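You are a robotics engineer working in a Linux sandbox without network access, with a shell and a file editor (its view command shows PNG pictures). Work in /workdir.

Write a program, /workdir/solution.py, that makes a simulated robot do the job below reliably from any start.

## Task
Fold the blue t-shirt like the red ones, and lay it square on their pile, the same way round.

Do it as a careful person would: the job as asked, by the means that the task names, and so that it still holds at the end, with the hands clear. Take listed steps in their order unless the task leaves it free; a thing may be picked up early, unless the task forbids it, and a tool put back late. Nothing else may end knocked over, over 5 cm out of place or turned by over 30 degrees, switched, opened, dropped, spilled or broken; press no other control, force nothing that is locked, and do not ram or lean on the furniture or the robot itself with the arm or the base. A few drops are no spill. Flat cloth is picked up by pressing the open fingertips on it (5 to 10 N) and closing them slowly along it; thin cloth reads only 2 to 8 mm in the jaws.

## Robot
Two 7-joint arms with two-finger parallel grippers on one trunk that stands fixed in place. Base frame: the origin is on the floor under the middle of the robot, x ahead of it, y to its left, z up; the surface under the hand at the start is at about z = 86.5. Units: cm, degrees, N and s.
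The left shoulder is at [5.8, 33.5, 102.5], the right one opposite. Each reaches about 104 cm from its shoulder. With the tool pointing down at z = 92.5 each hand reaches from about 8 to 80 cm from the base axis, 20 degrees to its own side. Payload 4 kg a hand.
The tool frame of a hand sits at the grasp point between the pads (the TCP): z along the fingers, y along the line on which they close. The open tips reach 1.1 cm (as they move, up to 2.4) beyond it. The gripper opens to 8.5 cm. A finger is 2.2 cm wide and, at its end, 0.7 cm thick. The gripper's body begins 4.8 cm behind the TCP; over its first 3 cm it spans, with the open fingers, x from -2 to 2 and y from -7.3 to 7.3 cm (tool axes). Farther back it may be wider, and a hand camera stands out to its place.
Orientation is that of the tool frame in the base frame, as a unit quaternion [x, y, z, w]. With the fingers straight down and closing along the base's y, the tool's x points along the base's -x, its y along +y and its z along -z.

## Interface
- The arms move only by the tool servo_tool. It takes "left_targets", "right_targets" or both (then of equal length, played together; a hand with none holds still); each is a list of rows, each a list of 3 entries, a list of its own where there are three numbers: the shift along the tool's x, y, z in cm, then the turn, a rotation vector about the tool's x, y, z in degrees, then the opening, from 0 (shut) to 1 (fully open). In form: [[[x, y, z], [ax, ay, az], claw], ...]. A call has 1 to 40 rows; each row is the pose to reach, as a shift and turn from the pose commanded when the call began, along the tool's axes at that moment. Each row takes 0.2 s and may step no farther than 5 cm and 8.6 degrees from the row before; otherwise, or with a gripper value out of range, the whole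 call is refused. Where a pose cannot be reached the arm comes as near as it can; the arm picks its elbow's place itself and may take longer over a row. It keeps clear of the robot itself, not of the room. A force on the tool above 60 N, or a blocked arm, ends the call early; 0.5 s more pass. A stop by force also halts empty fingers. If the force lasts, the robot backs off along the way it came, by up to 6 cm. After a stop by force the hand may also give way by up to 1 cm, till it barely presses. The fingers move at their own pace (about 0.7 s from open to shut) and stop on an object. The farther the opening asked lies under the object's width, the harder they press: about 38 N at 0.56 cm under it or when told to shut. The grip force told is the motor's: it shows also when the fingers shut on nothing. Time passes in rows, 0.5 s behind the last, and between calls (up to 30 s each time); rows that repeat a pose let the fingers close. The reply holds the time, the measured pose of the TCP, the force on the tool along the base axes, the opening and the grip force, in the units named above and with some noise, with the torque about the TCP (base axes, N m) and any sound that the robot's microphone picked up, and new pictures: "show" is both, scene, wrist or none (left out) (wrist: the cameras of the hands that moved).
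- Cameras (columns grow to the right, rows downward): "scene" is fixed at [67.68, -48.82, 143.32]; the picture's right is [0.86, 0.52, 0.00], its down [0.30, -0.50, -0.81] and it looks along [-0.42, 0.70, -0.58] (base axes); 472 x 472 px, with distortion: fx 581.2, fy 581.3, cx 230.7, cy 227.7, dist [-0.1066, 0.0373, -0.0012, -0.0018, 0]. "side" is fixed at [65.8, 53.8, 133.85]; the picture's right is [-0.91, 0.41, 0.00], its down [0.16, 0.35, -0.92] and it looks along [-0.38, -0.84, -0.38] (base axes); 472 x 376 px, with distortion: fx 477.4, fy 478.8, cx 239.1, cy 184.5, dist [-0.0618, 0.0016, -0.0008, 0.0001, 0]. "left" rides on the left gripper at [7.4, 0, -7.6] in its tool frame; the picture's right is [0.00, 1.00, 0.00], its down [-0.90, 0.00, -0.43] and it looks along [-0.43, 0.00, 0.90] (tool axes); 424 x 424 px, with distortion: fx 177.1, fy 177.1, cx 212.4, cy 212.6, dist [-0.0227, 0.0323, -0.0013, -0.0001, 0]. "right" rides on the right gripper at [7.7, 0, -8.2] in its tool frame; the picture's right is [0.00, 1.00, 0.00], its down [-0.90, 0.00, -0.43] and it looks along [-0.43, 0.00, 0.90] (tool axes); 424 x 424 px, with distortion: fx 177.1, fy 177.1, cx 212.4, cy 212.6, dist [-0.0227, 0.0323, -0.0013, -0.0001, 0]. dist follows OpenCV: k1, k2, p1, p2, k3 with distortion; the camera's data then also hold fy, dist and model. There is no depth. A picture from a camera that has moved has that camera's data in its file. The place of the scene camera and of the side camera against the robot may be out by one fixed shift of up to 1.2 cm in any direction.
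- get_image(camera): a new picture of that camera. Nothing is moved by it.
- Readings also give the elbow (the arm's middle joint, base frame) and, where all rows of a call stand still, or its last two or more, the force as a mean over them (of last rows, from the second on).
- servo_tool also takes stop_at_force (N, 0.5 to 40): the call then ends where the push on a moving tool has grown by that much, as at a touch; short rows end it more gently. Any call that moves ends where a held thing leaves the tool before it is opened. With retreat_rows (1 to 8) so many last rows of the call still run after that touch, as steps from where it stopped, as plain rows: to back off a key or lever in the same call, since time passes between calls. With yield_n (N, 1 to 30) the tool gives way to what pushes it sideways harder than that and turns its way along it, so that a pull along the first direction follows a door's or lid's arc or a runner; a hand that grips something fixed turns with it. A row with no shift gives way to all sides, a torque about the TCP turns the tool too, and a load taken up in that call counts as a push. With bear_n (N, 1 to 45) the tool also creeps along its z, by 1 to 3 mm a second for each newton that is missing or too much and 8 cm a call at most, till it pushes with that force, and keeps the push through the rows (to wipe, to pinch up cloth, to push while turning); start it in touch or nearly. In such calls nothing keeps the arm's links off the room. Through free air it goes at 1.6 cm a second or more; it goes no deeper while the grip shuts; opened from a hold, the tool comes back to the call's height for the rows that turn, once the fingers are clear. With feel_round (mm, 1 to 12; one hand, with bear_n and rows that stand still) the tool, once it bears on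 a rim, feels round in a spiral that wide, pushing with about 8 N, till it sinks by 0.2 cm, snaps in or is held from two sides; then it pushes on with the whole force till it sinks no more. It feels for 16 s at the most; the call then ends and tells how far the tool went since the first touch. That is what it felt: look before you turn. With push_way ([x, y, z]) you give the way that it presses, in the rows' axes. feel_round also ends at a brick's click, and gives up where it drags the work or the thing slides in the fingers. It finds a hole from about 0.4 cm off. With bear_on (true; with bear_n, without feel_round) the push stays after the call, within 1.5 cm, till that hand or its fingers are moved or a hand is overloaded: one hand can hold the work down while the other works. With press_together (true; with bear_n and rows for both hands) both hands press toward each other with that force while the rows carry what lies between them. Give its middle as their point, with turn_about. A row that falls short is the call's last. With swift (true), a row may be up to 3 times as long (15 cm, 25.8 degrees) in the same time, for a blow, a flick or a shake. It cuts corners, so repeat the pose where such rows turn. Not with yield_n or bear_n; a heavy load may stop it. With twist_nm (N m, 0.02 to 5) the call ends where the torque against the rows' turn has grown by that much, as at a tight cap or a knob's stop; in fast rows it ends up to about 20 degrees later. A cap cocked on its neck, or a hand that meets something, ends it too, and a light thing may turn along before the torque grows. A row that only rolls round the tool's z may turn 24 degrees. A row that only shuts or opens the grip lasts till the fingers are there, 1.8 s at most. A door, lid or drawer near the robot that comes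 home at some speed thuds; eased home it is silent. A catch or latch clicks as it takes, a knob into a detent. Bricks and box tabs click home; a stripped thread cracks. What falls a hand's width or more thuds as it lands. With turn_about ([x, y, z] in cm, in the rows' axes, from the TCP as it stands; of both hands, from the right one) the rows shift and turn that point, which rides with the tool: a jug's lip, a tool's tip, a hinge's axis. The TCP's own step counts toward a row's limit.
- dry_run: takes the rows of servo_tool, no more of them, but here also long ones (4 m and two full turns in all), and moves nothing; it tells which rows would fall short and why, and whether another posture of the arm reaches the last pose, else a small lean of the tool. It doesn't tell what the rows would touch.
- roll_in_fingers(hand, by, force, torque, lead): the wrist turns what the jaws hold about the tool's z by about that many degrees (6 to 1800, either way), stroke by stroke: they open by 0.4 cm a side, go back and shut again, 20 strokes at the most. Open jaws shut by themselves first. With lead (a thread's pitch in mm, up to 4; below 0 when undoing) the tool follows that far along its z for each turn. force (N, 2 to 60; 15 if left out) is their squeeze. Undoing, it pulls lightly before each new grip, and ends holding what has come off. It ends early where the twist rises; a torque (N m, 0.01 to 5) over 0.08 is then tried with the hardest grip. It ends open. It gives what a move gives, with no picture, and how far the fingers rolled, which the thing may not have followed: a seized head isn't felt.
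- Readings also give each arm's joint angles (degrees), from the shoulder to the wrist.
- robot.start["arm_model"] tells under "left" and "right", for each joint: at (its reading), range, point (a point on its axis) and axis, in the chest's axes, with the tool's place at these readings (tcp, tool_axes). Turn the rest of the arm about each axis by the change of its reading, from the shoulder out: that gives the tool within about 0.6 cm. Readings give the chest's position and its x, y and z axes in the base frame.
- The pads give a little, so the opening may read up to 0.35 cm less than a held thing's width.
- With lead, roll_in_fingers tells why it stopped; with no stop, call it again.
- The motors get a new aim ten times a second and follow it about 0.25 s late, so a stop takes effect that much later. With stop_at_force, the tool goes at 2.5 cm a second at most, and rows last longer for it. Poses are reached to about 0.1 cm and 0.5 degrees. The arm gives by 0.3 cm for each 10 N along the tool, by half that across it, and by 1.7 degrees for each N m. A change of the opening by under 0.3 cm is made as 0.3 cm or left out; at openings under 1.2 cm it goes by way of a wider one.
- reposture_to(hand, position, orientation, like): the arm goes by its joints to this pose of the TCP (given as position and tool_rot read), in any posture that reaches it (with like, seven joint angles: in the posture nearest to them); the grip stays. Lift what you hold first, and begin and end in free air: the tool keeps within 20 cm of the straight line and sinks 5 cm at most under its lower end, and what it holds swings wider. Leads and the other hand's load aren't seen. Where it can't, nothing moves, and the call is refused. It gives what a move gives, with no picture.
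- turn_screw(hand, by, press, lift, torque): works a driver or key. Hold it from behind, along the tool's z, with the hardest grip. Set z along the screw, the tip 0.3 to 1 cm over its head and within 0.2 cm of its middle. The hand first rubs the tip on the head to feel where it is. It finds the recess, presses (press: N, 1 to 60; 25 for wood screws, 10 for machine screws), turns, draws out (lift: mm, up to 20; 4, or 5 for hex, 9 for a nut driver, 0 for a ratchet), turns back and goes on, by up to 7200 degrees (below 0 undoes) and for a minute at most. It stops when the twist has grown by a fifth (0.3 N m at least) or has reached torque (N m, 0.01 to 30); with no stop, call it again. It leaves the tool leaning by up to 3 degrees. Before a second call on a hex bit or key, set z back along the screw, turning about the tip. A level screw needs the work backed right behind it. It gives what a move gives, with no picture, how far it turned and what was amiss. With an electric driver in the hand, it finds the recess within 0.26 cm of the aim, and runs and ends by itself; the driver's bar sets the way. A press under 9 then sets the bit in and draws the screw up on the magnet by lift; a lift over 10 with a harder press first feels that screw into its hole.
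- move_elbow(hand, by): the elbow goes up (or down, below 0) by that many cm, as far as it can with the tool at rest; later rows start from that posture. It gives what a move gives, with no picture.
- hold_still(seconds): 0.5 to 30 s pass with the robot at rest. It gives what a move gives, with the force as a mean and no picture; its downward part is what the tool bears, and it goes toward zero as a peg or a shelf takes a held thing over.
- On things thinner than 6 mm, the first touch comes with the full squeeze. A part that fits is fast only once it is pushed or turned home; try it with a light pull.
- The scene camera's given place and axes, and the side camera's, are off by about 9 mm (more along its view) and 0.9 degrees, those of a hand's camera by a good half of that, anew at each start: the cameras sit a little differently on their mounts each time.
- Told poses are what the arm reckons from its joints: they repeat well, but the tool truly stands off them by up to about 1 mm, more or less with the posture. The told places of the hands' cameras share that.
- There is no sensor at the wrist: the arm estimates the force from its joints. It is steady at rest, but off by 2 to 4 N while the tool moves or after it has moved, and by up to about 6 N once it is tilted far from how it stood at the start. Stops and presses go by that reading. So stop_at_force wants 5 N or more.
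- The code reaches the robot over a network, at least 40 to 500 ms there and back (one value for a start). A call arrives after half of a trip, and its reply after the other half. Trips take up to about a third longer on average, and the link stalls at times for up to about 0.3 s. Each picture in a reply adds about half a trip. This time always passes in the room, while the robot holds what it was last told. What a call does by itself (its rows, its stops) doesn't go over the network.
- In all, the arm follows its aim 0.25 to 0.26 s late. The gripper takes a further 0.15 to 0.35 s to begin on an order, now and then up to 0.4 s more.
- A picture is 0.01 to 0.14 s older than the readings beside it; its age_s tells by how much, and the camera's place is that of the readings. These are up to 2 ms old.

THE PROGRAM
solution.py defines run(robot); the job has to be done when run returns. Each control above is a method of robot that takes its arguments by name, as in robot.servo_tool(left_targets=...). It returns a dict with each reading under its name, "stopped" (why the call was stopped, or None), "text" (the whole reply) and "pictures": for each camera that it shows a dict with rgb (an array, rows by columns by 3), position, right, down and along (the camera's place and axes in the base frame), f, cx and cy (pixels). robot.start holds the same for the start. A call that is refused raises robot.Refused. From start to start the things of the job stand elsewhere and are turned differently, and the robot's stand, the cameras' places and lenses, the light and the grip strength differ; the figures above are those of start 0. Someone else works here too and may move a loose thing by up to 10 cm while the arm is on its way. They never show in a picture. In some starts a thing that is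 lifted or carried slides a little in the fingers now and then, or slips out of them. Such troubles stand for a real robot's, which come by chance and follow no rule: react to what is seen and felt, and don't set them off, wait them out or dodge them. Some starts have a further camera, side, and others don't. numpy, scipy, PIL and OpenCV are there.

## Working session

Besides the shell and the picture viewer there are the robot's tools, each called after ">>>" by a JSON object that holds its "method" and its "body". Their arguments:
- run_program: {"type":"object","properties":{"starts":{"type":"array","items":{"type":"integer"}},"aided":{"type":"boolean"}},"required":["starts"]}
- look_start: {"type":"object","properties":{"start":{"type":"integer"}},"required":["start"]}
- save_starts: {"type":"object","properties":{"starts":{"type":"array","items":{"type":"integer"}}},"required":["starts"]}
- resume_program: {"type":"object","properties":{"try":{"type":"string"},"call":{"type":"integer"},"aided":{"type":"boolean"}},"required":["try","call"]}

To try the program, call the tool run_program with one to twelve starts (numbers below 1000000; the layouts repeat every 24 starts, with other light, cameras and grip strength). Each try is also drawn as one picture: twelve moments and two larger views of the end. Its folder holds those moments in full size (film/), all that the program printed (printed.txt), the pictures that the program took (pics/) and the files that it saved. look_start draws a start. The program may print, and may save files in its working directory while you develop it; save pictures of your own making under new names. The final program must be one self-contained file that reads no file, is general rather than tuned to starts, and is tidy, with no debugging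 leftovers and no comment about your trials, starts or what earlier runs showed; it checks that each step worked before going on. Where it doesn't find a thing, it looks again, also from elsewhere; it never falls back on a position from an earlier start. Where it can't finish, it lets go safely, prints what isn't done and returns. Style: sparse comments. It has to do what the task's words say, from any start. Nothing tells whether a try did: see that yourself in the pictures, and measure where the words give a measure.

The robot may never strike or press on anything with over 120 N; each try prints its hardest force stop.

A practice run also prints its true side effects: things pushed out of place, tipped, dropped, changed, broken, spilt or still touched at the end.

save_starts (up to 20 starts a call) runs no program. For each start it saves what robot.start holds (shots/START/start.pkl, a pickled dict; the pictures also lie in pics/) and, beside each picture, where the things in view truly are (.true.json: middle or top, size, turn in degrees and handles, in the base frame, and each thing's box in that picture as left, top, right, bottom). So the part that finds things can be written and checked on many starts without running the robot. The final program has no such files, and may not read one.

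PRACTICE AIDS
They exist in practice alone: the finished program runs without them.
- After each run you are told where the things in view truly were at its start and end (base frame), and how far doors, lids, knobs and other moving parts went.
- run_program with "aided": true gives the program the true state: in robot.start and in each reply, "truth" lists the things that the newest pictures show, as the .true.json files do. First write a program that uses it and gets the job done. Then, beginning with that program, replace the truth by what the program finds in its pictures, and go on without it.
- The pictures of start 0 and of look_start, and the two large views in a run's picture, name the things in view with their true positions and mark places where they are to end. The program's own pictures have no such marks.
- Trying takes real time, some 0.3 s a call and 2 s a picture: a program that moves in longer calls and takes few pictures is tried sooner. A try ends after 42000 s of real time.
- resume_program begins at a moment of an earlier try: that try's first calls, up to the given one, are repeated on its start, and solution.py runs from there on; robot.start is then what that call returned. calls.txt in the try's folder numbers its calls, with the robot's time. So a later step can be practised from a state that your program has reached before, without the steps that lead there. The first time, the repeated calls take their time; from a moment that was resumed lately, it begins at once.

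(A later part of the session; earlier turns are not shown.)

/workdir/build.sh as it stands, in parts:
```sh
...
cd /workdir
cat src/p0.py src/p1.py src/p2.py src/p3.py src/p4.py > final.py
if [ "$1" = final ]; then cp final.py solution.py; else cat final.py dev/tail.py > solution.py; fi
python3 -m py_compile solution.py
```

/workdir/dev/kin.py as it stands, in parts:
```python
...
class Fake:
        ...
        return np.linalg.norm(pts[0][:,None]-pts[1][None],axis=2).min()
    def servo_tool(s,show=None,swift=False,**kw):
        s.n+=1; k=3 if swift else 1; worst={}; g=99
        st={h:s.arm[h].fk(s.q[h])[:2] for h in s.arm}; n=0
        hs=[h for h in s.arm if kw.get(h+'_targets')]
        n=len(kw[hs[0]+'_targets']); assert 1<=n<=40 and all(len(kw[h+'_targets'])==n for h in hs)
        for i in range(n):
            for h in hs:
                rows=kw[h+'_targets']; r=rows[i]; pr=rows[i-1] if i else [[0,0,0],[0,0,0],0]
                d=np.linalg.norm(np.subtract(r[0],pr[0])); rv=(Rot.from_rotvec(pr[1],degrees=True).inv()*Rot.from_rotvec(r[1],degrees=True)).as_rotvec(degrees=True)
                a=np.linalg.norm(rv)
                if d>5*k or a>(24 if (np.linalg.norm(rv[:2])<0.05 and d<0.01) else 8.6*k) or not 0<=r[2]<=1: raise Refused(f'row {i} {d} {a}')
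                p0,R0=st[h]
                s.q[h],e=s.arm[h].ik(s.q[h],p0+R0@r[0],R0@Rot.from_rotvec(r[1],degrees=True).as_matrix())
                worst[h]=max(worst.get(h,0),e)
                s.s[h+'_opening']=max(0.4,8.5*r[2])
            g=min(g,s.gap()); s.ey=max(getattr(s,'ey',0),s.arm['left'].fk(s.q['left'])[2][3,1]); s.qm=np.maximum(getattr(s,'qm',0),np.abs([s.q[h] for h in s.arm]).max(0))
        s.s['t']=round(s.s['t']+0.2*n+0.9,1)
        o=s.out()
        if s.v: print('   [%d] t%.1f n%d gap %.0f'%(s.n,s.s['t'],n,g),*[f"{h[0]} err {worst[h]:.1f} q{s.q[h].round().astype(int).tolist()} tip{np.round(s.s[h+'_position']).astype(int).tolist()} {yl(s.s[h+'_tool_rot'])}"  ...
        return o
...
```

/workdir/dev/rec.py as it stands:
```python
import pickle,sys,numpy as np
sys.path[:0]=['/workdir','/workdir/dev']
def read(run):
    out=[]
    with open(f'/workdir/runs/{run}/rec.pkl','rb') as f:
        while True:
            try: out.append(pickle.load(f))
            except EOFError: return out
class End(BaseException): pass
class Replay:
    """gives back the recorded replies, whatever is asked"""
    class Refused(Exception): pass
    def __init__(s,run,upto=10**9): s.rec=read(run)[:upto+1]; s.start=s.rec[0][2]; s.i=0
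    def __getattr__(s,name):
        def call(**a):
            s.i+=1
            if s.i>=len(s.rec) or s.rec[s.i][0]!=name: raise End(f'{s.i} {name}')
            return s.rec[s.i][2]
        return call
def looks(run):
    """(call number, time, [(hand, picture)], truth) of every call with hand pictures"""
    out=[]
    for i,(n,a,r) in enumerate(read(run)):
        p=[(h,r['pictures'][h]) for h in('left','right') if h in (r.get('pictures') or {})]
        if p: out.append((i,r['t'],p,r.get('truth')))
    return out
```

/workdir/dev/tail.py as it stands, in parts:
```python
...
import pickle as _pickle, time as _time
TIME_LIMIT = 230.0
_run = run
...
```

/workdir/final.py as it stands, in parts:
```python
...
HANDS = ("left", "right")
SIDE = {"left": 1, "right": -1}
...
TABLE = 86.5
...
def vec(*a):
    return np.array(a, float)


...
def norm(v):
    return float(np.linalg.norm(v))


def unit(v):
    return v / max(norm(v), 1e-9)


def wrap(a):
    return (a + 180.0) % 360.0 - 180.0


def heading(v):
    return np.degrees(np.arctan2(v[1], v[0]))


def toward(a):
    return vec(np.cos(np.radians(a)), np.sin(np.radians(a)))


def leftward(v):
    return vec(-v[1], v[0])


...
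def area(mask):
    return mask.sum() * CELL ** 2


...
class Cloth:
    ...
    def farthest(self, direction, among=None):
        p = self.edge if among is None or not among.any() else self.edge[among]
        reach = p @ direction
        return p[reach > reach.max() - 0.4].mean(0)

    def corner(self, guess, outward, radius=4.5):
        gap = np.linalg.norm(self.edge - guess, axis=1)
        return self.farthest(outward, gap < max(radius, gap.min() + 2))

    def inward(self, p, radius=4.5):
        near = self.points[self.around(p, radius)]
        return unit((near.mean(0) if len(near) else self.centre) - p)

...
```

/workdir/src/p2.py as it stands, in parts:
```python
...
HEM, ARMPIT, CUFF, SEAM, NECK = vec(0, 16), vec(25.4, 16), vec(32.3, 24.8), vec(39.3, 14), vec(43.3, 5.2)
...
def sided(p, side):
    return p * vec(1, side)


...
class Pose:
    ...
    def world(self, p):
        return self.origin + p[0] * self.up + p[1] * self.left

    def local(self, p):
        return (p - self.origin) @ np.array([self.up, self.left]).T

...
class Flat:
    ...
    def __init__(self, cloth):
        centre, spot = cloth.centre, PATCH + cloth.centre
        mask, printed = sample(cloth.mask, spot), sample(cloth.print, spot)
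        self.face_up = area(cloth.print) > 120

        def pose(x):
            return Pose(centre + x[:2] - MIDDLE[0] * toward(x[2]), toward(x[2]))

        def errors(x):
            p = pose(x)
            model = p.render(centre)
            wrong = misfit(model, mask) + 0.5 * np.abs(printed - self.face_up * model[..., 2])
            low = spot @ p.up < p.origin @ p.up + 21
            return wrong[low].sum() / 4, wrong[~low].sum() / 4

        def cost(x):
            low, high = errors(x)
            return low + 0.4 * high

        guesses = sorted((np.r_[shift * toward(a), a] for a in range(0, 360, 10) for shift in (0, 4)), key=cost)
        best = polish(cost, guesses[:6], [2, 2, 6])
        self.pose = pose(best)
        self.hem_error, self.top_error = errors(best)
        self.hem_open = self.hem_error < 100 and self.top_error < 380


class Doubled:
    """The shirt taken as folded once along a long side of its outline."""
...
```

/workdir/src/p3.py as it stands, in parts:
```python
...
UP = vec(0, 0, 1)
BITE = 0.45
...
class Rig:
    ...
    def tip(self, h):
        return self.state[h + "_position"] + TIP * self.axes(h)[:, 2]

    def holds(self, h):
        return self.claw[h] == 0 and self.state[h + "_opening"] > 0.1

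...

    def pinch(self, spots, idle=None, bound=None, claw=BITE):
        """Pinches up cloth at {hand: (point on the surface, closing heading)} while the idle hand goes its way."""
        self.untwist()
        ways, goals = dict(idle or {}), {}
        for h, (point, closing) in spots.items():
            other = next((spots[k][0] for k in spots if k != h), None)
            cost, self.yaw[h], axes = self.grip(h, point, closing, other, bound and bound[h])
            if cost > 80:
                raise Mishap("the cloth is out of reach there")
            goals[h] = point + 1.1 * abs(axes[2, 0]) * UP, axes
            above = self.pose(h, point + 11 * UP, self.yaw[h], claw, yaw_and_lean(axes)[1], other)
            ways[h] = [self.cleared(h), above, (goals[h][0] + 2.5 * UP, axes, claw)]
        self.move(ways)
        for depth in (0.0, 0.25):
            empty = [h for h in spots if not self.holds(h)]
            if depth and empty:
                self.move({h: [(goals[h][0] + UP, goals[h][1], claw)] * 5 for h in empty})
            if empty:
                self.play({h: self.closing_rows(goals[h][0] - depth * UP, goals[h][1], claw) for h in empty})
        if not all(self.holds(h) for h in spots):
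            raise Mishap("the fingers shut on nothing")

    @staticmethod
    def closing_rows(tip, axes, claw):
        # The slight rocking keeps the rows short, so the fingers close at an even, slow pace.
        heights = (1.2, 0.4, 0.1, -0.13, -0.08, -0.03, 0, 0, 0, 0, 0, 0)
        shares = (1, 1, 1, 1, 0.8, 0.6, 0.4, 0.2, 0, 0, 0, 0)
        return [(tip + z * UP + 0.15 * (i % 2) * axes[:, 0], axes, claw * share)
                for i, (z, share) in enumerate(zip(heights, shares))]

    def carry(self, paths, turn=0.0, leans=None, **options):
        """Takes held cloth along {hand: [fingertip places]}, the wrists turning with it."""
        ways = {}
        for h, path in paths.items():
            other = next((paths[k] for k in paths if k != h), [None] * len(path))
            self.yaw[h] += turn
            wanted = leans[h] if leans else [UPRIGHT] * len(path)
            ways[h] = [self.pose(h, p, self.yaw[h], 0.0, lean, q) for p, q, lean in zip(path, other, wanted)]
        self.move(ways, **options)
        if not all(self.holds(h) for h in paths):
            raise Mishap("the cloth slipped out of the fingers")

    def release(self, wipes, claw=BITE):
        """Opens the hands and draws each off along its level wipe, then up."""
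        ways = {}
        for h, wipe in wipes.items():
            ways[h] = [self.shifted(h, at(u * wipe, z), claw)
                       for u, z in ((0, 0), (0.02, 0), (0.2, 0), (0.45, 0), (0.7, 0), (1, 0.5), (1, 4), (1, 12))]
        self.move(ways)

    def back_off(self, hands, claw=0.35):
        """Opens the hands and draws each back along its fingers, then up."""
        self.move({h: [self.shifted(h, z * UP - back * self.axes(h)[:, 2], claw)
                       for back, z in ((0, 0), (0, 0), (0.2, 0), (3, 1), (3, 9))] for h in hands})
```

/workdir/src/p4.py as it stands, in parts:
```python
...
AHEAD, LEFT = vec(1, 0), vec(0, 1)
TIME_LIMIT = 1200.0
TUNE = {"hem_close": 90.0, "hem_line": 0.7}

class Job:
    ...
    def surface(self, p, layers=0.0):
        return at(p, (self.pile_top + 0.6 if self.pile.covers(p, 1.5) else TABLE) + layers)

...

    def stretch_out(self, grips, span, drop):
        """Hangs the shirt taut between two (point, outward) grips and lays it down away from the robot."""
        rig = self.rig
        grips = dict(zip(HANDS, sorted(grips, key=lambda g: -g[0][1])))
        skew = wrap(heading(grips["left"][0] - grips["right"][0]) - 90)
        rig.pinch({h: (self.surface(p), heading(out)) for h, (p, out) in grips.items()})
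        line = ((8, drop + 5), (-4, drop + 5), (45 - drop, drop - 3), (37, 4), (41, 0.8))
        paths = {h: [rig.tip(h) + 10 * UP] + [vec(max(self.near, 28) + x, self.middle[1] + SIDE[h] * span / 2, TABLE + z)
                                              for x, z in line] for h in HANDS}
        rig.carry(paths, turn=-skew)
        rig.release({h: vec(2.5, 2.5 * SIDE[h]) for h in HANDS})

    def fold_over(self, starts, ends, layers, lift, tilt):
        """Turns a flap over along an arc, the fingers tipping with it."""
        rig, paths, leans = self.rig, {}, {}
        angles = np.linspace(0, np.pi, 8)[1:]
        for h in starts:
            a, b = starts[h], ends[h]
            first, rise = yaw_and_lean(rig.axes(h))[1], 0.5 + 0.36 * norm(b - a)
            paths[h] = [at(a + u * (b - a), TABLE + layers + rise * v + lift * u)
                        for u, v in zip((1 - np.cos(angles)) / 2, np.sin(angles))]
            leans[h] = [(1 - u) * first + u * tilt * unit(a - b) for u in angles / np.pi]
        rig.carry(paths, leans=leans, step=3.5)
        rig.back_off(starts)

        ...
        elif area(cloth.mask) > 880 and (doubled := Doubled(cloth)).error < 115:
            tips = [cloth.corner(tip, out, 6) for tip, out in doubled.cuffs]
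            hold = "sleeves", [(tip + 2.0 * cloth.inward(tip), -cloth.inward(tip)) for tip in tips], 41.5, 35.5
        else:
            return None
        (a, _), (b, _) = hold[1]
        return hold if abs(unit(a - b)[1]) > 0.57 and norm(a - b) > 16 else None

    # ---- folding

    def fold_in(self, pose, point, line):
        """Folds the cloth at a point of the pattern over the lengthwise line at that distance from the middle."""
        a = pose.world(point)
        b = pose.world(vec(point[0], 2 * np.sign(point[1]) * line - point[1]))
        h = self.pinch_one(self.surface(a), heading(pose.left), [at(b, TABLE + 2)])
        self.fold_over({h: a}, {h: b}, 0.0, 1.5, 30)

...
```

View /workdir/tmp/a.png

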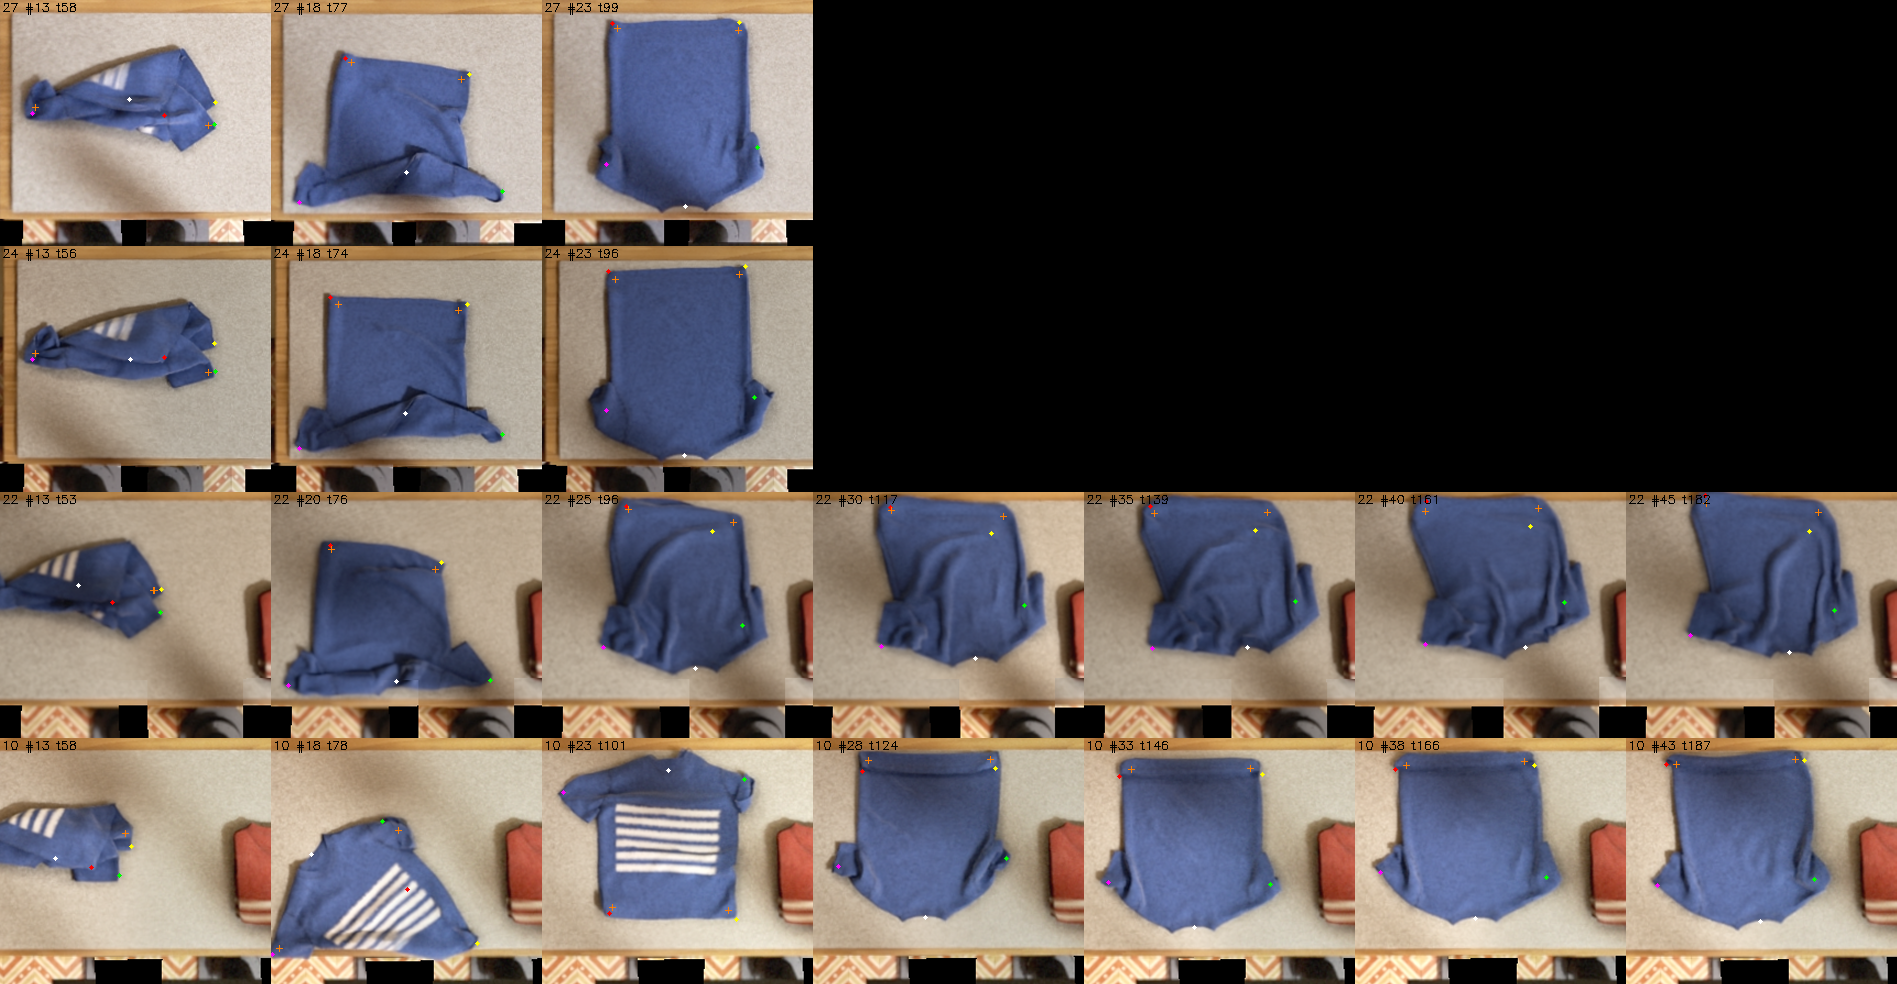

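```bash
cd /workdir && for s in 27 24 22; do echo == $s; sed -n '15,25p' runs/011_start$s/log.txt | sed 's/ q\[[^]]*\]//g; s/real [0-9]*//; s/servo_tool//' | cut -c1-190; done; ls runs/011_start22 runs/011_start22/film; cat src/p1.py
```

```text
== 27
14  t 62.5   | l [53.98, 23.06, 91.42] F[0.6, 2.0, -0.9] o3.83 | r [49.85, -16.85, 91.57] F[0.9, 0.0, 0.4] o3.8 
15  t 66.3   | l [54.23, 22.73, 89.3] F[-1.0, 1.6, 5.2] o0.43 | r [50.14, -16.59, 89.16] F[-0.9, 1.9, 3.6] o0.29 
16  t 71.3   | l [35.86, 21.09, 89.59] F[1.0, 1.6, -0.4] o0.4 | r [35.83, -20.95, 89.64] F[-0.2, 1.4, 2.4] o0.29 
17  t 74.8   | l [33.31, 23.52, 101.48] F[0.1, 0.7, -0.2] o3.8 | r [33.37, -23.58, 101.57] F[-1.0, 0.6, -0.7] o3.89 
18  t 77.3   | l [36.44, 13.98, 125.83] F[1.9, 2.1, -0.7] o8.51 | r [36.53, -13.88, 125.9] F[-2.7, 0.0, 1.2] o8.51 
19  t 81.2   | l [64.62, 12.74, 91.4] F[0.2, -0.2, -2.6] o3.89 | r [60.84, -12.79, 91.61] F[-1.3, -0.4, 1.2] o3.89 
20  t 85.0   | l [64.74, 12.53, 89.14] F[-0.2, 0.4, 2.7] o0.36 | r [60.76, -12.61, 89.15] F[-2.6, 1.2, 3.7] o0.4 
21  t 92.3   | l [70.83, 13.57, 89.83] F[0.2, -1.7, 2.2] o0.36 | r [70.8, -13.61, 89.78] F[-1.0, 2.6, -0.2] o0.4 
22  t 96.2   | l [73.01, 16.47, 101.55] F[-0.1, 0.8, -1.9] o3.83 | r [73.02, -16.46, 101.47] F[-1.1, -2.1, -0.7] o3.8 
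23  t 99.4   | l [36.34, 13.89, 125.94] F[0.2, 1.9, -1.4] o8.51 | r [36.11, -14.09, 125.72] F[-1.6, 0.3, 1.4] o8.51 
24  t 103.7   | l [71.45, 13.27, 91.44] F[1.0, 0.5, -1.0] o3.8 | r [32.09, -30.77, 118.88] F[-0.1, -0.5, -0.9] o8.51 
== 24
14  t 59.5   | l [59.02, 18.91, 91.47] F[-0.2, -0.2, -1.3] o3.84 | r [54.85, -20.6, 91.43] F[-0.5, 0.8, 0.5] o3.84 
15  t 62.6   | l [59.09, 18.76, 89.24] F[-0.3, -0.9, 5.6] o0.41 | r [54.92, -20.61, 89.18] F[0.9, 2.5, 4.2] o0.24 
16  t 68.2   | l [40.85, 17.12, 89.41] F[0.5, 0.3, 0.6] o0.41 | r [40.84, -24.98, 89.53] F[1.0, 1.5, 1.0] o0.24 
17  t 71.6   | l [38.3, 19.55, 101.43] F[-0.8, -0.1, -1.3] o3.79 | r [38.33, -27.49, 101.54] F[-0.9, 1.4, -0.2] o3.84 
18  t 73.7   | l [41.32, 10.1, 125.87] F[-0.1, 0.7, -0.9] o8.53 | r [41.49, -17.72, 125.83] F[0.5, 2.1, 0.0] o8.53 
19  t 77.9   | l [70.73, 11.69, 91.47] F[0.3, 0.9, -0.1] o3.79 | r [69.23, -15.89, 91.65] F[-0.2, 0.8, 0.9] o3.88 
20  t 80.9   | l [70.61, 11.74, 89.19] F[-1.6, -0.6, 3.4] o0.36 | r [69.22, -15.56, 89.12] F[0.2, 2.4, 4.7] o0.43 
21  t 87.9   | l [75.44, 9.96, 89.47] F[0.5, 1.6, -1.8] o0.36 | r [75.53, -17.73, 89.68] F[0.3, 2.6, 1.1] o0.43 
22  t 92.2   | l [77.51, 12.5, 101.34] F[0.8, 0.4, -1.0] o3.84 | r [77.59, -20.28, 101.39] F[0.3, 1.1, 0.8] o3.84 
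23  t 95.9   | l [41.4, 9.95, 125.93] F[-0.1, 0.9, -1.7] o8.53 | r [41.26, -17.99, 125.77] F[0.7, 1.8, 0.6] o8.53 
24  t 100.3   | l [75.48, 9.96, 91.64] F[-0.1, 0.0, -0.2] o3.79 | r [31.99, -35.5, 118.94] F[1.0, 3.1, 1.3] o8.53 
== 22
14  t 56.6   | l [63.94, 57.5, 91.55] F[-0.5, -0.4, 0.0] o3.83 | r [63.86, 18.69, 91.71] F[-0.1, -1.6, 0.1] o3.89 
15  t 60.1   | l [64.09, 57.39, 89.38] F[-1.3, -0.2, 5.5] o0.49 | r [64.12, 18.8, 89.42] F[-1.2, 1.1, 3.0] o0.0 
16  t 62.4   | l [64.09, 57.41, 89.38] F[-1.6, -0.3, 5.5] o0.49 | r [64.13, 18.59, 89.96] F[0.4, -1.2, -2.8] o3.8 
17  t 65.3   | l [64.08, 57.4, 89.38] F[-1.3, 0.1, 5.2] o0.49 | r [64.07, 18.88, 89.44] F[-0.1, 1.5, 4.2] o0.2 
18  t 70.4   | l [45.8, 45.34, 89.6] F[0.1, -1.2, 0.7] o0.49 | r [45.88, 4.53, 89.5] F[1.4, 0.2, 3.1] o0.16 
19  t 73.5   | l [43.28, 47.87, 101.48] F[1.1, 0.2, -2.3] o3.89 | r [43.4, 1.86, 101.4] F[-0.6, -1.0, 0.2] o3.89 
20  t 75.8   | l [46.24, 38.92, 125.91] F[-0.7, -0.9, -0.2] o8.48 | r [45.8, 7.94, 125.73] F[-1.0, -0.6, -0.3] o8.48 
21  t 79.4   | l [74.21, 40.54, 91.39] F[-0.7, -0.8, -0.6] o3.89 | r [69.15, 15.71, 91.54] F[0.3, -2.0, -2.2] o3.83 
22  t 82.3   | l [74.33, 40.36, 89.31] F[-0.5, -0.9, 3.0] o0.4 | r [69.15, 15.92, 89.69] F[0.1, -1.6, 2.0] o0.2 
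23  t 89.3   | l [80.23, 38.41, 89.7] F[-0.9, -4.1, -0.6] o0.4 | r [79.56, 10.79, 89.57] F[-0.1, 2.7, 1.2] o0.2 
24  t 92.0   | l [82.31, 40.93, 101.35] F[-0.7, 0.5, -0.8] o3.8 | r [81.92, 7.96, 100.8] F[1.1, 0.2, -0.7] o3.8 
runs/011_start22:
calls.txt
film
film.png
fix.npy
log.txt
pics
printed.txt
rec.pkl
solution.py

runs/011_start22/film:
00_0s.png
01_21s.png
02_46s.png
03_70s.png
04_89s.png
05_110s.png
06_132s.png
07_165s.png
08_195s.png
09_250s.png
10_299s.png
11_342s.png


# ---------------------------------------------------------------- seeing

CELL = 0.25
GX, GY = np.meshgrid(np.arange(10, 100, CELL), np.arange(-100, 100, CELL), indexing="ij")


def points(mask):
    return np.stack([GX[mask], GY[mask]], -1)


def sample(field, p):
    index = (p[..., 0] - GX[0, 0]) / CELL, (p[..., 1] - GY[0, 0]) / CELL
    return ndi.map_coordinates(field.astype(np.float32), index, order=1)


def morph(mask, op, radius):
    n = 2 * int(round(radius / CELL)) + 1
    return cv2.morphologyEx(mask.astype(np.uint8), op, cv2.getStructuringElement(cv2.MORPH_ELLIPSE, (n, n))) > 0


def largest(mask):
    label, _ = ndi.label(mask)
    return label == 1 + np.argmax(np.bincount(label.ravel(), minlength=2)[1:])


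def area(mask):
    return mask.sum() * CELL ** 2


def outline(mask):
    found, _ = cv2.findContours(mask.astype(np.uint8), cv2.RETR_EXTERNAL, cv2.CHAIN_APPROX_NONE)
    j, i = max(found, key=len)[:, 0].T
    return np.stack([GX[i, j], GY[i, j]], -1)


def camera(pic, fix):
    axes = np.array([pic["right"], pic["down"], pic["along"]]).T
    return pic["position"] + axes @ fix[:3], axes @ Rotation.from_rotvec(fix[3:], degrees=True).as_matrix()


class View:
    """A hand camera's picture laid on a level plane, its colours taken relative to the mat's."""

    def __init__(self, pic, fix, z):
        eye, axes = camera(pic, fix)
        x, y, depth = np.moveaxis((np.stack([GX, GY, np.full_like(GX, z)], -1) - eye) @ axes, -1, 0)
        x, y = x / np.maximum(depth, 1e-3), y / np.maximum(depth, 1e-3)
        k1, k2, p1, p2, k3 = pic.get("dist", np.zeros(5))
        r2 = np.minimum(x * x + y * y, 9.0)
        gain = 1 + r2 * (k1 + r2 * (k2 + r2 * k3))
        u = pic["cx"] + pic["f"] * (x * gain + 2 * p1 * x * y + p2 * (r2 + 2 * x * x))
        v = pic["cy"] + pic.get("fy", pic["f"]) * (y * gain + p1 * (r2 + 2 * y * y) + 2 * p2 * x * y)
        past_fingers = (y < 0.08) | ((np.abs(x) < 0.22) & (y < 0.55))
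        self.seen = (depth > 0) & (u > 1) & (u < pic["rgb"].shape[1] - 2) & (v > 1) & past_fingers
        self.slant = np.hypot(GX - eye[0], GY - eye[1]) / (eye[2] - z)
        self.rgb = cv2.remap(pic["rgb"].astype(np.float32), u.astype(np.float32), v.astype(np.float32), cv2.INTER_LINEAR) + 3
        r, g, b = np.moveaxis(cv2.GaussianBlur(self.rgb, (0, 0), 1.5), -1, 0)
        warm = (r - b) / (r + b)
        grey = self.seen & (self.slant < 1.0) & (g > 45) & (warm > -0.06) & (warm < 0.24)
        r, g, b = np.moveaxis(self.rgb / np.median(self.rgb[grey if grey.sum() > 200 else self.seen], 0), -1, 0)
        self.blue = (b - r) / (b + r + 0.04)
        self.red = (r - 2 * g + b) / (r + g + b + 0.06) * (r > b)
        self.light = g

    def speckle(self):
        g = np.log(self.rgb.sum(-1))
        g = cv2.GaussianBlur(g, (0, 0), 0.7) - cv2.GaussianBlur(g, (0, 0), 3)
        mat = self.seen & (np.abs(self.blue) < 0.1) & (self.slant < 1.3) & (self.light > 0.4)
        return np.clip(g, -0.06, 0.06), morph(mat, cv2.MORPH_ERODE, 1.0)


def match_speckle(a, b, half=20, search=16):
    """Rows of x, y in the first view and x, y of the same patch of mat in the second."""
    rows, wide = [], half + search
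    both = ndi.minimum_filter(a[1] & b[1], 2 * half + 1)
    both[:wide] = both[-wide:] = both[:, :wide] = both[:, -wide:] = False
    for i, j in np.argwhere(both[::half, ::half]) * half:
        c = cv2.matchTemplate(b[0][i - wide:i + wide + 1, j - wide:j + wide + 1],
                              a[0][i - half:i + half + 1, j - half:j + half + 1], cv2.TM_CCOEFF_NORMED)
        k, l = np.unravel_index(c.argmax(), c.shape)
        if 0 < min(k, l) and max(k, l) < 2 * search and c.max() > c.mean() + 4.5 * c.std():
            peak = [n - search + 0.5 * (s[0] - s[2]) / (s[0] - 2 * s[1] + s[2] - 1e-9)
                    for n, s in ((k, c[k - 1:k + 2, l]), (l, c[k, l - 1:l + 2]))]
            rows.append((GX[i, j], GY[i, j], GX[i, j] + CELL * peak[0], GY[i, j] + CELL * peak[1]))
    return np.array(rows)


class Eyes:
    """Learns how the hand cameras sit on their mounts by making their views of the mat agree."""

    def __init__(self):
        self.fix = np.zeros(12)
        self.shots, self.links = [], []

    def learn(self, pics):
        if len(self.shots) >= 16:
            return
        for h, pic in pics.items():
            shot = (h, pic, View(pic, np.zeros(6), TABLE).speckle())
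            for other in self.shots:
                rows = match_speckle(shot[2], other[2])
                if len(rows):
                    self.links.append((shot, other, rows))
            self.shots.append(shot)
        if self.links:
            for loss, scale in (("soft_l1", 0.3), ("cauchy", 0.1)):
                self.fix = least_squares(self.mismatch, self.fix, loss=loss, f_scale=scale).x

    def mismatch(self, fix):
        def place(shot, xy):
            told_eye, told_axes = camera(shot[1], np.zeros(6))
            eye, axes = camera(shot[1], fix[:6] if shot[0] == "left" else fix[6:])
            ray = (np.c_[xy, np.full(len(xy), TABLE)] - told_eye) @ told_axes @ axes.T
            return eye[:2] + ray[:, :2] * (TABLE - eye[2]) / ray[:, 2:]
        errors = [(place(a, rows[:, :2]) - place(b, rows[:, 2:])).ravel() for a, b, rows in self.links]
        return np.concatenate(errors + [0.1 * fix])

    def views(self, shots, z):
        return [View(pic, self.fix[:6] if h == "left" else self.fix[6:], z) for h, pic in shots]


def merged(views, name):
    weight = np.array([v.seen / (0.3 + v.slant ** 2) ** 4 for v in views])
    field = sum(w * getattr(v, name) for w, v in zip(weight, views)) / np.maximum(weight.sum(0), 1e-12)
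    return field.astype(np.float32)


def find_mat(views, inside):
    """Near, far, right and left edge of the mat round a point on it; nan where one isn't seen."""
    seen = np.any([v.seen for v in views], 0)
    blue = merged(views, "blue")
    bare = morph(seen & (blue < 0.12) & (merged(views, "red") < 0.1), cv2.MORPH_ERODE, 0.5)
    edges = []
    for axis, grid in enumerate((GX, GY)):
        band = np.abs(GY - inside[1]) < 30 if axis == 0 else (GX > edges[0] + 2) & (GX < edges[1] - 2)
        line = grid[:, 0] if axis == 0 else grid[0]
        for sign in (-1, 1):
            inner, outer = np.roll(blue, 3 * sign, axis), np.roll(blue, -3 * sign, axis)
            valid = band & np.roll(bare, 3 * sign, axis) & np.roll(seen, -3 * sign, axis)
            step = np.where(valid & (inner > -0.25) & (outer < -0.15), np.clip(inner - outer, 0, 0.3), 0)
            count = valid.sum(1 - axis)
            score = step.sum(1 - axis) / np.maximum(count, 1) * (count * CELL > 12) * (sign * (line - inside[axis]) > 0)
            strong, n = ndi.label(score > 0.08)
            first = strong == (1 if sign > 0 else n)
            edges.append(np.average(line[first], weights=score[first] ** 2) if n else np.nan)
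    return np.array(edges)


class Cloth:
    """The blue shirt, or the red pile, as seen from above."""

    def __init__(self, views, dye="blue", within=True):
        blue, self.light = merged(views, "blue"), merged(views, "light")
        dyed = morph((blue > 0.19 if dye == "blue" else merged(views, "red") > 0.06) & within, cv2.MORPH_OPEN, 0.3)
        body = largest(morph(dyed, cv2.MORPH_CLOSE, 1.8))
        beside = morph(body, cv2.MORPH_DILATE, 2.0)
        around = morph(body, cv2.MORPH_DILATE, 5.0) & ~beside & (np.abs(blue) < 0.1) & (self.light > 0)
        bright = self.light > 1.17 * (np.percentile(self.light[around], 80) if around.any() else 1.0)
        white = morph(beside & ~dyed & bright & (blue > -0.1) & within, cv2.MORPH_OPEN, 0.3)
        self.mask = ndi.binary_fill_holes(largest(body | morph(body & dyed | white, cv2.MORPH_CLOSE, 0.8) & beside))
        self.stripes = morph(morph(self.mask, cv2.MORPH_ERODE, 0.5) & ~dyed & (blue < 0.12), cv2.MORPH_OPEN, 0.3)
        self.print = morph(morph(self.stripes, cv2.MORPH_CLOSE, 1.5), cv2.MORPH_OPEN, 1.0)
        self.found = area(self.mask) > 100
        if self.found:
            self.points, self.edge = points(self.mask), outline(self.mask)
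            self.centre = self.points.mean(0)

    def around(self, p, radius):
        return np.linalg.norm(self.points - p, axis=1) < radius

    def farthest(self, direction, among=None):
        p = self.edge if among is None or not among.any() else self.edge[among]
        reach = p @ direction
        return p[reach > reach.max() - 0.4].mean(0)

    def corner(self, guess, outward, radius=4.5):
        gap = np.linalg.norm(self.edge - guess, axis=1)
        return self.farthest(outward, gap < max(radius, gap.min() + 2))

    def inward(self, p, radius=4.5):
        near = self.points[self.around(p, radius)]
        return unit((near.mean(0) if len(near) else self.centre) - p)

    def free_corner(self, shunned=()):
        """The square, smooth, outlying corner of a crumpled garment: a cuff's or the hem's."""
        shade = np.log(self.light[self.mask] + 1e-3)
        core = morph(self.mask, cv2.MORPH_ERODE, 0.5)[self.mask]

        def flaw(p):
            fill = self.around(p, 3.0).sum() * CELL ** 2 / (9 * np.pi)
            patch = shade[core & self.around(p, 3.5)]
            rough = patch.std() if len(patch) > 9 else 1.0
            outlying = min(norm(p - self.centre), 11.0)
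            return abs(fill - 0.28) + 0.7 * rough - 0.02 * outlying + any(norm(p - q) < 4 for q in shunned)
        return min(self.edge, key=flaw)


class Box:
    """The rectangle that a folded garment fills; up is its direction nearest to the robot's x."""

    def __init__(self, cloth):
        angle = cv2.minAreaRect(cloth.edge.astype(np.float32))[2]
        self.up = toward((angle + 45) % 90 - 45)
        self.left = leftward(self.up)
        axes = np.array([self.up, self.left])
        local = cloth.points @ axes.T
        share = 0.03
        low, high = np.quantile(local, [share, 1 - share], axis=0)
        self.size = (high - low) / (1 - 2 * share)
        self.centre = (high + low) / 2 @ axes
        self.length = np.ptp(local[:, 0]) + CELL
        self.overhang = (np.abs(local - (high + low) / 2) - self.size / 2).max()
        self.fill = area(cloth.mask) / self.size.prod()

    def place(self, along, across):
        return self.centre + along * self.up + across * self.left

    def covers(self, p, margin=0.0):
        return bool(np.all(np.abs(np.array([self.up, self.left]) @ (p[:2] - self.centre)) < self.size / 2 + margin))
```

```bash
cd /workdir && C=7 S=1.1 python3 dev/see.py tmp/a.png 011_start27:98 011_start24:95 && cat dev/fk2.py
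```

```text
"""kinematic walk through every motion of the job with made-up cloth places"""
import sys,os; sys.path[:0]=['/workdir','/workdir/dev']
import numpy as np, kin, solution as S
from solution import *
import io,contextlib,re
LAY={0:(35,23,60.5),9:(35,23,50.6),2:(40,28,54.9),22:(40,68,54.5),10:(30,78,47),11:(35,73,50),23:(40,38,54),6:(25,23,40.2),1:(25,73,39.5),15:(25,43,39.4)}
for n in sys.argv[1:]:
    f=kin.Fake(int(n) if os.path.exists(f'/workdir/shots/{n}') else 0)
    T=f.start['truth']; blue=[t for t in T if 'blue' in t['name']][0]
    J=Job(f); R=J.rig
    lay=LAY[int(n)]
    J.near,J.left_edge,px=lay; J.far=J.near+45.8; R.wall=J.far+6.5
    J.middle=vec(J.near+22.9,np.clip(0,J.left_edge-43,J.left_edge-33)); mx,my=J.middle
    def box(c,size):
        b=Box.__new__(Box); b.centre=c; b.size=size; b.length=22.5; b.up=vec(1,0); b.left=vec(0,1); return b
    J.pile=box(vec(px,J.left_edge-82),vec(21.3,18.1)); J.pile_top=90.1
    pose=Pose(vec(J.near+43,my),vec(-1,0))
    class C: points=np.array([pose.world(vec(a,b)) for a in np.arange(0,43.3,.5) for b in np.arange(-8.6,8.7,.5)])
    look=('look',lambda:J.look_over(J.middle));pile=('pile',lambda:J.look_down_on(J.pile.centre));y0=max(my-28,J.left_edge-61)
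    pc=J.pile.centre
    steps=[('home',lambda:[R.home(h) for h in HANDS]),('wide',lambda:J.look_over(vec(60,2),24,40)),
     ('cal',lambda:[J.look_over(J.middle+15*AHEAD,22,a,b) for a,b in((27,70),(21,-60))]),pile,look,
     ('drag',lambda:J.drag_out(vec(*blue['own_corners'][3][:2]),vec(0,1))),look,
     ('ends',lambda:J.stretch_out([(vec(mx,y0+51),LEFT),(vec(mx+3,y0+9),LEFT)],45,35.5)),look,
     ('SS',lambda:J.stretch_out([(vec(J.near+40,my+22),LEFT),(vec(J.near+14,my-11),toward(30))],41.5,35.5)),look,
     ('HH',lambda:J.stretch_out([(vec(J.near+8,my+14.5),toward(135)),(vec(J.near+8,my-14.5),toward(45))],27.5,40)),look,
     ('SH',lambda:J.stretch_out([(vec(J.near+5,my+12.7),toward(158)),(vec(J.near+5,my-12.7),toward(-158))],26,37.5)),look,
     ('hems',lambda:[J.fold_in(pose,vec(1.8,15.2*s),8.4) for s in(-1,1)]),look,
     ('sleeves',lambda:[J.fold_in(pose,vec(33,19*s),9.3) for s in(-1,1)]),look,
     ('hem',lambda:J.fold_hem(pose,C)),look,pile,
     ('stack',lambda:J.lay_on_pile(box(vec(J.near+10.5,my),vec(19.8,18.9)))),pile,
     ('nudge',lambda:[J.nudge(o,pc+e*o,2) for o,e in((-AHEAD,12.5),(LEFT,11),(-LEFT,11))]),pile]
    print('==',n,lay)
    if os.environ.get('FROM'): steps=steps[:1]+[look]+steps[[a for a,_ in steps].index(os.environ['FROM']):]
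    for name,fn in steps:
        o=io.StringIO();f.ey=0;f.qm=0
        with contextlib.redirect_stdout(o):
            try: fn()
            except Mishap as e: print('MISHAP',e)
        t=o.getvalue(); errs=[float(x) for x in re.findall(r'err ([\d.]+)',t)] or [0]; gap=[int(x) for x in re.findall(r'gap (\d+)',t)] or [99]
        if os.environ.get('V')==name: print(t)
        m=J.left_edge+18.4-f.ey;q=np.array(f.qm*np.ones(7))
        bad=(f" err{max(errs):.1f}" if max(errs)>0.3 else "")+(f" gap{min(gap)}" if min(gap)<15 else "")+(f" shelf{m:.0f}" if m<5 else "")+''.join(f" q{i+1}={q[i]:.0f}" for i,l in ((0,100),(2,60),(5,114),(6,160)) if q[i]>l)+(' '+t[t.index('MISHAP'):].strip() if 'MISHAP' in t else '')+' R'*t.count('reposture')
        print(f"{name}{'['+bad.strip()+']' if bad else ''}",end=' ',flush=True)
    print(' t',f.s['t'])
```

View /workdir/tmp/a.png

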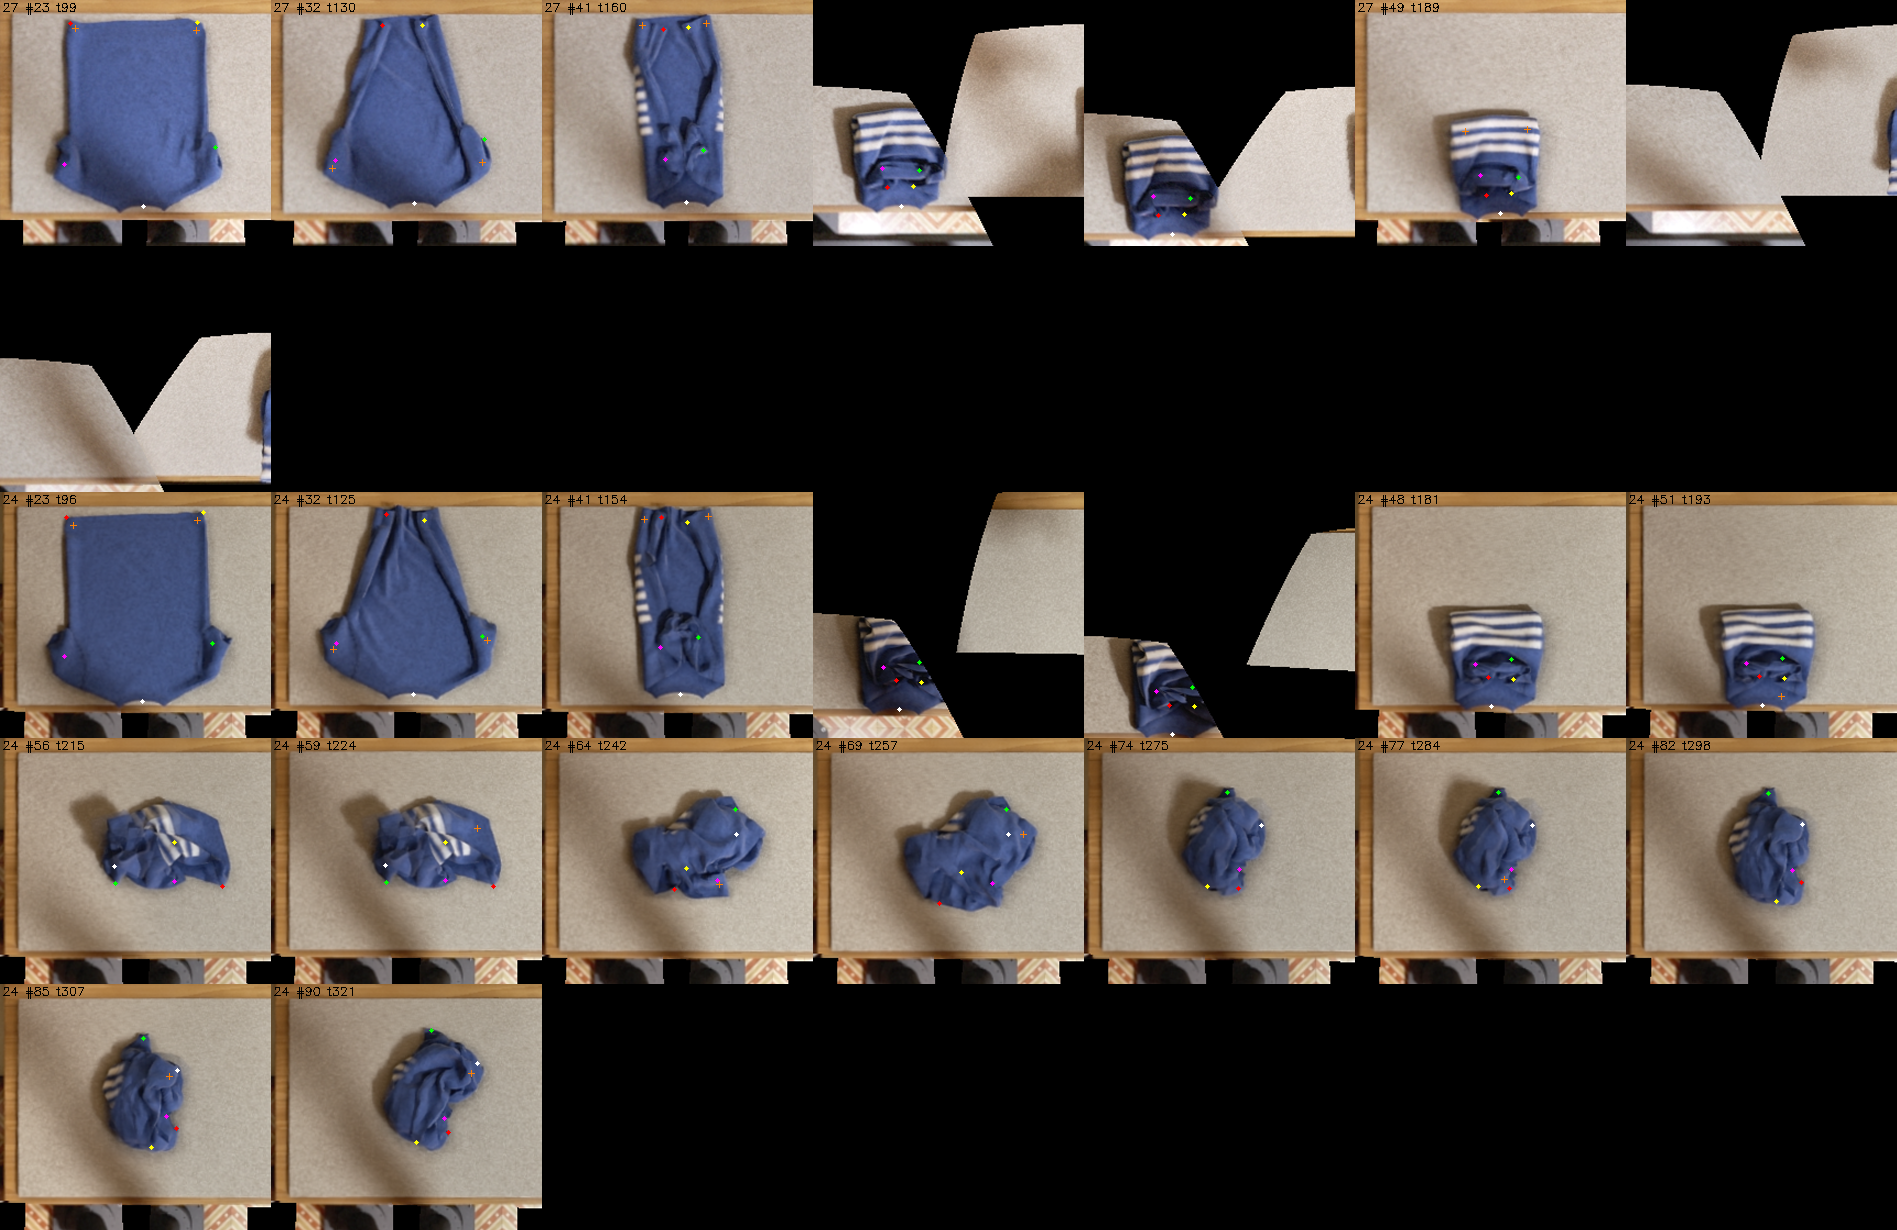

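```bash
cd /workdir && cp -r src tmp/src_013 && python3 - <<'E'
import re
p=open('src/p4.py').read()
a=p.index('    def stretch_out(');b=p.index('    def fold_over(')
p=p[:a]+'''    def stretch_out(self, grips, span, drop, way, thick=0.0):
        """Hangs the shirt taut between two (point, outward) grips and lays it down, moving the given way along x."""
        rig = self.rig
        grips = dict(zip(HANDS, sorted(grips, key=lambda g: -g[0][1])))
        skew = wrap(heading(grips["left"][0] - grips["right"][0]) - 90)
        rig.pinch({h: (self.surface(p), heading(out)) for h, (p, out) in grips.items()}, thick=thick)
        end = self.near + 41 if way > 0 else max(self.near + 6, 33)
        start = end - way * (drop + 5)
        line = ((np.clip(start, self.near + 8, self.far - 12), drop + 4), (start, drop + 4),
                (start + 9 * way, drop - 3), (end - 4 * way, 4), (end, 0.8))
        paths = {h: [rig.tip(h) + 10 * UP] + [vec(x, self.middle[1] + SIDE[h] * span / 2, TABLE + z) for x, z in line]
                 for h in HANDS}
        rig.carry(paths, turn=-skew)
        rig.release({h: vec(2.5 * way, 2.5 * SIDE[h]) for h in HANDS})

'''+p[b:]
a=p.index('    @staticmethod\n    def choose_hold');b=p.index('    # ---- folding')
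p=p[:a]+'''    @staticmethod
    def choose_hold(cloth, flat, last):
        """The two-handed hang that opens the shirt further, if there is one: its name and stretch_out's arguments.

        A hang smooths the end that hangs free, so hem and shoulders take turns."""
        pose = flat.pose
        if flat.hem_open:
            if pose.up[0] * (1 if flat.face_up else -1) < 0.6:
                return None
            if last == "hem" and flat.top_error < 260:
                edge = pose.local(cloth.edge)
                outs = [unit(pose.up + 0.4 * s * pose.left) for s in (1, -1)]
                spots = [cloth.farthest(pose.up, np.abs(edge[:, 1] - 13.3 * s) < 0.5) for s in (1, -1)]
                hold = "shoulders", [(p - 1.5 * out, out) for p, out in zip(spots, outs)], 26.0, 36.0, -1
            else:
                outs = [unit(s * pose.left - pose.up) for s in (1, -1)]
                spots = [cloth.corner(pose.world(sided(HEM, s)), out) for s, out in zip((1, -1), outs)]
                hold = "hem", [(p - 2.0 * out, out) for p, out in zip(spots, outs)], 27.5, 40.0, 1, 0.28
        elif last == "corner" and np.ptp(cloth.edge[:, 1]) > 38:
            lead = cloth.farthest(LEFT)
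            along = unit(lead - cloth.edge[np.linalg.norm(cloth.edge - lead, axis=1).argmax()])
            tail = cloth.farthest(0.6 * leftward(along) - along, (lead - cloth.edge) @ along > np.ptp(cloth.edge @ along) - 5)
            a, b = lead + 2.0 * cloth.inward(lead), tail + 1.6 * cloth.inward(tail, 3.0)
            hold = "ends", [(a, along), (b, tail - b)], min(norm(a - b) + 2, 47.5), TUNE["drop"], -1
        elif area(cloth.mask) > 880 and (doubled := Doubled(cloth)).error < 115:
            tips = [cloth.corner(tip, out, 6) for tip, out in doubled.cuffs]
            hold = "sleeves", [(tip + 2.0 * cloth.inward(tip), -cloth.inward(tip)) for tip in tips], 41.5, 32.0, -1
        else:
            return None
        (a, _), (b, _) = hold[1]
        return hold if abs(unit(a - b)[1]) > 0.57 and norm(a - b) > 16 else None

'''+p[b:]
p=p.replace('"hem_line": 0.7}','"hem_line": 0.7, "drop": 24.0}')
open('src/p4.py','w').write(p)
q=open('src/p3.py').read()
q=q.replace('''def pinch(self, spots, idle=None, bound=None, claw=BITE):
        """Pinches up cloth at {hand: (point on the surface, closing heading)} while the idle hand goes its way."""''','''def pinch(self, spots, idle=None, bound=None, claw=BITE, thick=0.0):
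        """Pinches up cloth at {hand: (point on the surface, closing heading)} while the idle hand goes its way.

        A hand that gets nothing, or less than the thickness wanted, tries once more, deeper."""''')
q=q.replace('''empty = [h for h in spots if not self.holds(h)]''','''empty = [h for h in spots if not self.holds(h) or self.state[h + "_opening"] < thick]''')
open('src/p3.py','w').write(q)
r=open('src/p2.py').read()
r=r.replace('self.top_error < 380','self.top_error < 440')
open('src/p2.py','w').write(r)
t=open('dev/tail.py').read()
t=re.sub(r'VARIANTS = .*','VARIANTS = {54.0: dict(hem_close=90.0), 42.4: dict(hem_close=45.0, drop=31.0), 59.3: dict(hem_close=45.0, hem_line=1.4), 47.8: dict(drop=31.0)}',t)
t=t.replace('TIME_LIMIT = 230.0','TIME_LIMIT = 170.0')
open('dev/tail.py','w').write(t)
f=open('dev/fk2.py').read()
f=f.replace("45,35.5)","45,31,-1)").replace("41.5,35.5)","41.5,32,-1)").replace("[(vec(J.near+8,my+14.5),toward(135)),(vec(J.near+8,my-14.5),toward(45))],27.5,40)","[(vec(J.near+36,my+14.5),toward(45)),(vec(J.near+36,my-14.5),toward(135))],27.5,40,1)").replace("26,37.5)","26,36,-1)")
open('dev/fk2.py','w').write(f)
E
./build.sh && cat build.sh && time python3 dev/fk2.py 0 2 6 1
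```

```text
#!/bin/sh
cd /workdir
cat src/p0.py src/p1.py src/p2.py src/p3.py src/p4.py > final.py
if [ "$1" = final ]; then cp final.py solution.py; else cat final.py dev/tail.py > solution.py; fi
python3 -m py_compile solution.py
== 0 (35, 23, 60.5)
home[R R] wide cal pile look drag look ends look SS[R] look HH look SH look hems look sleeves[R] look hem look pile stack[R R] pile[q3=61] nudge[err1.1 q3=64 R] pile  t 260.6
== 2 (40, 28, 54.9)
home[R R] wide cal pile look drag look ends look SS look HH[R] look SH look hems look sleeves[R] look hem look pile stack[R R] pile nudge[R] pile  t 260.8
== 6 (25, 23, 40.2)
home[R R] wide cal pile look drag[R] look ends look SS look HH[err1.9] look SH[R] look hems[R] look sleeves[R] look hem look pile[q3=71] stack[gap12 R R] pile[gap14] nudge[R] pile  t 268.8
== 1 (25, 73, 39.5)
home[R R] wide cal pile look drag look ends look SS[R] look HH[err1.7] look SH look hems look sleeves[R] look hem[gap14] look pile stack[R] pile nudge[R] pile  t 255.0
real	0m31.637s
user	0m30.795s
sys	0m0.523s
```

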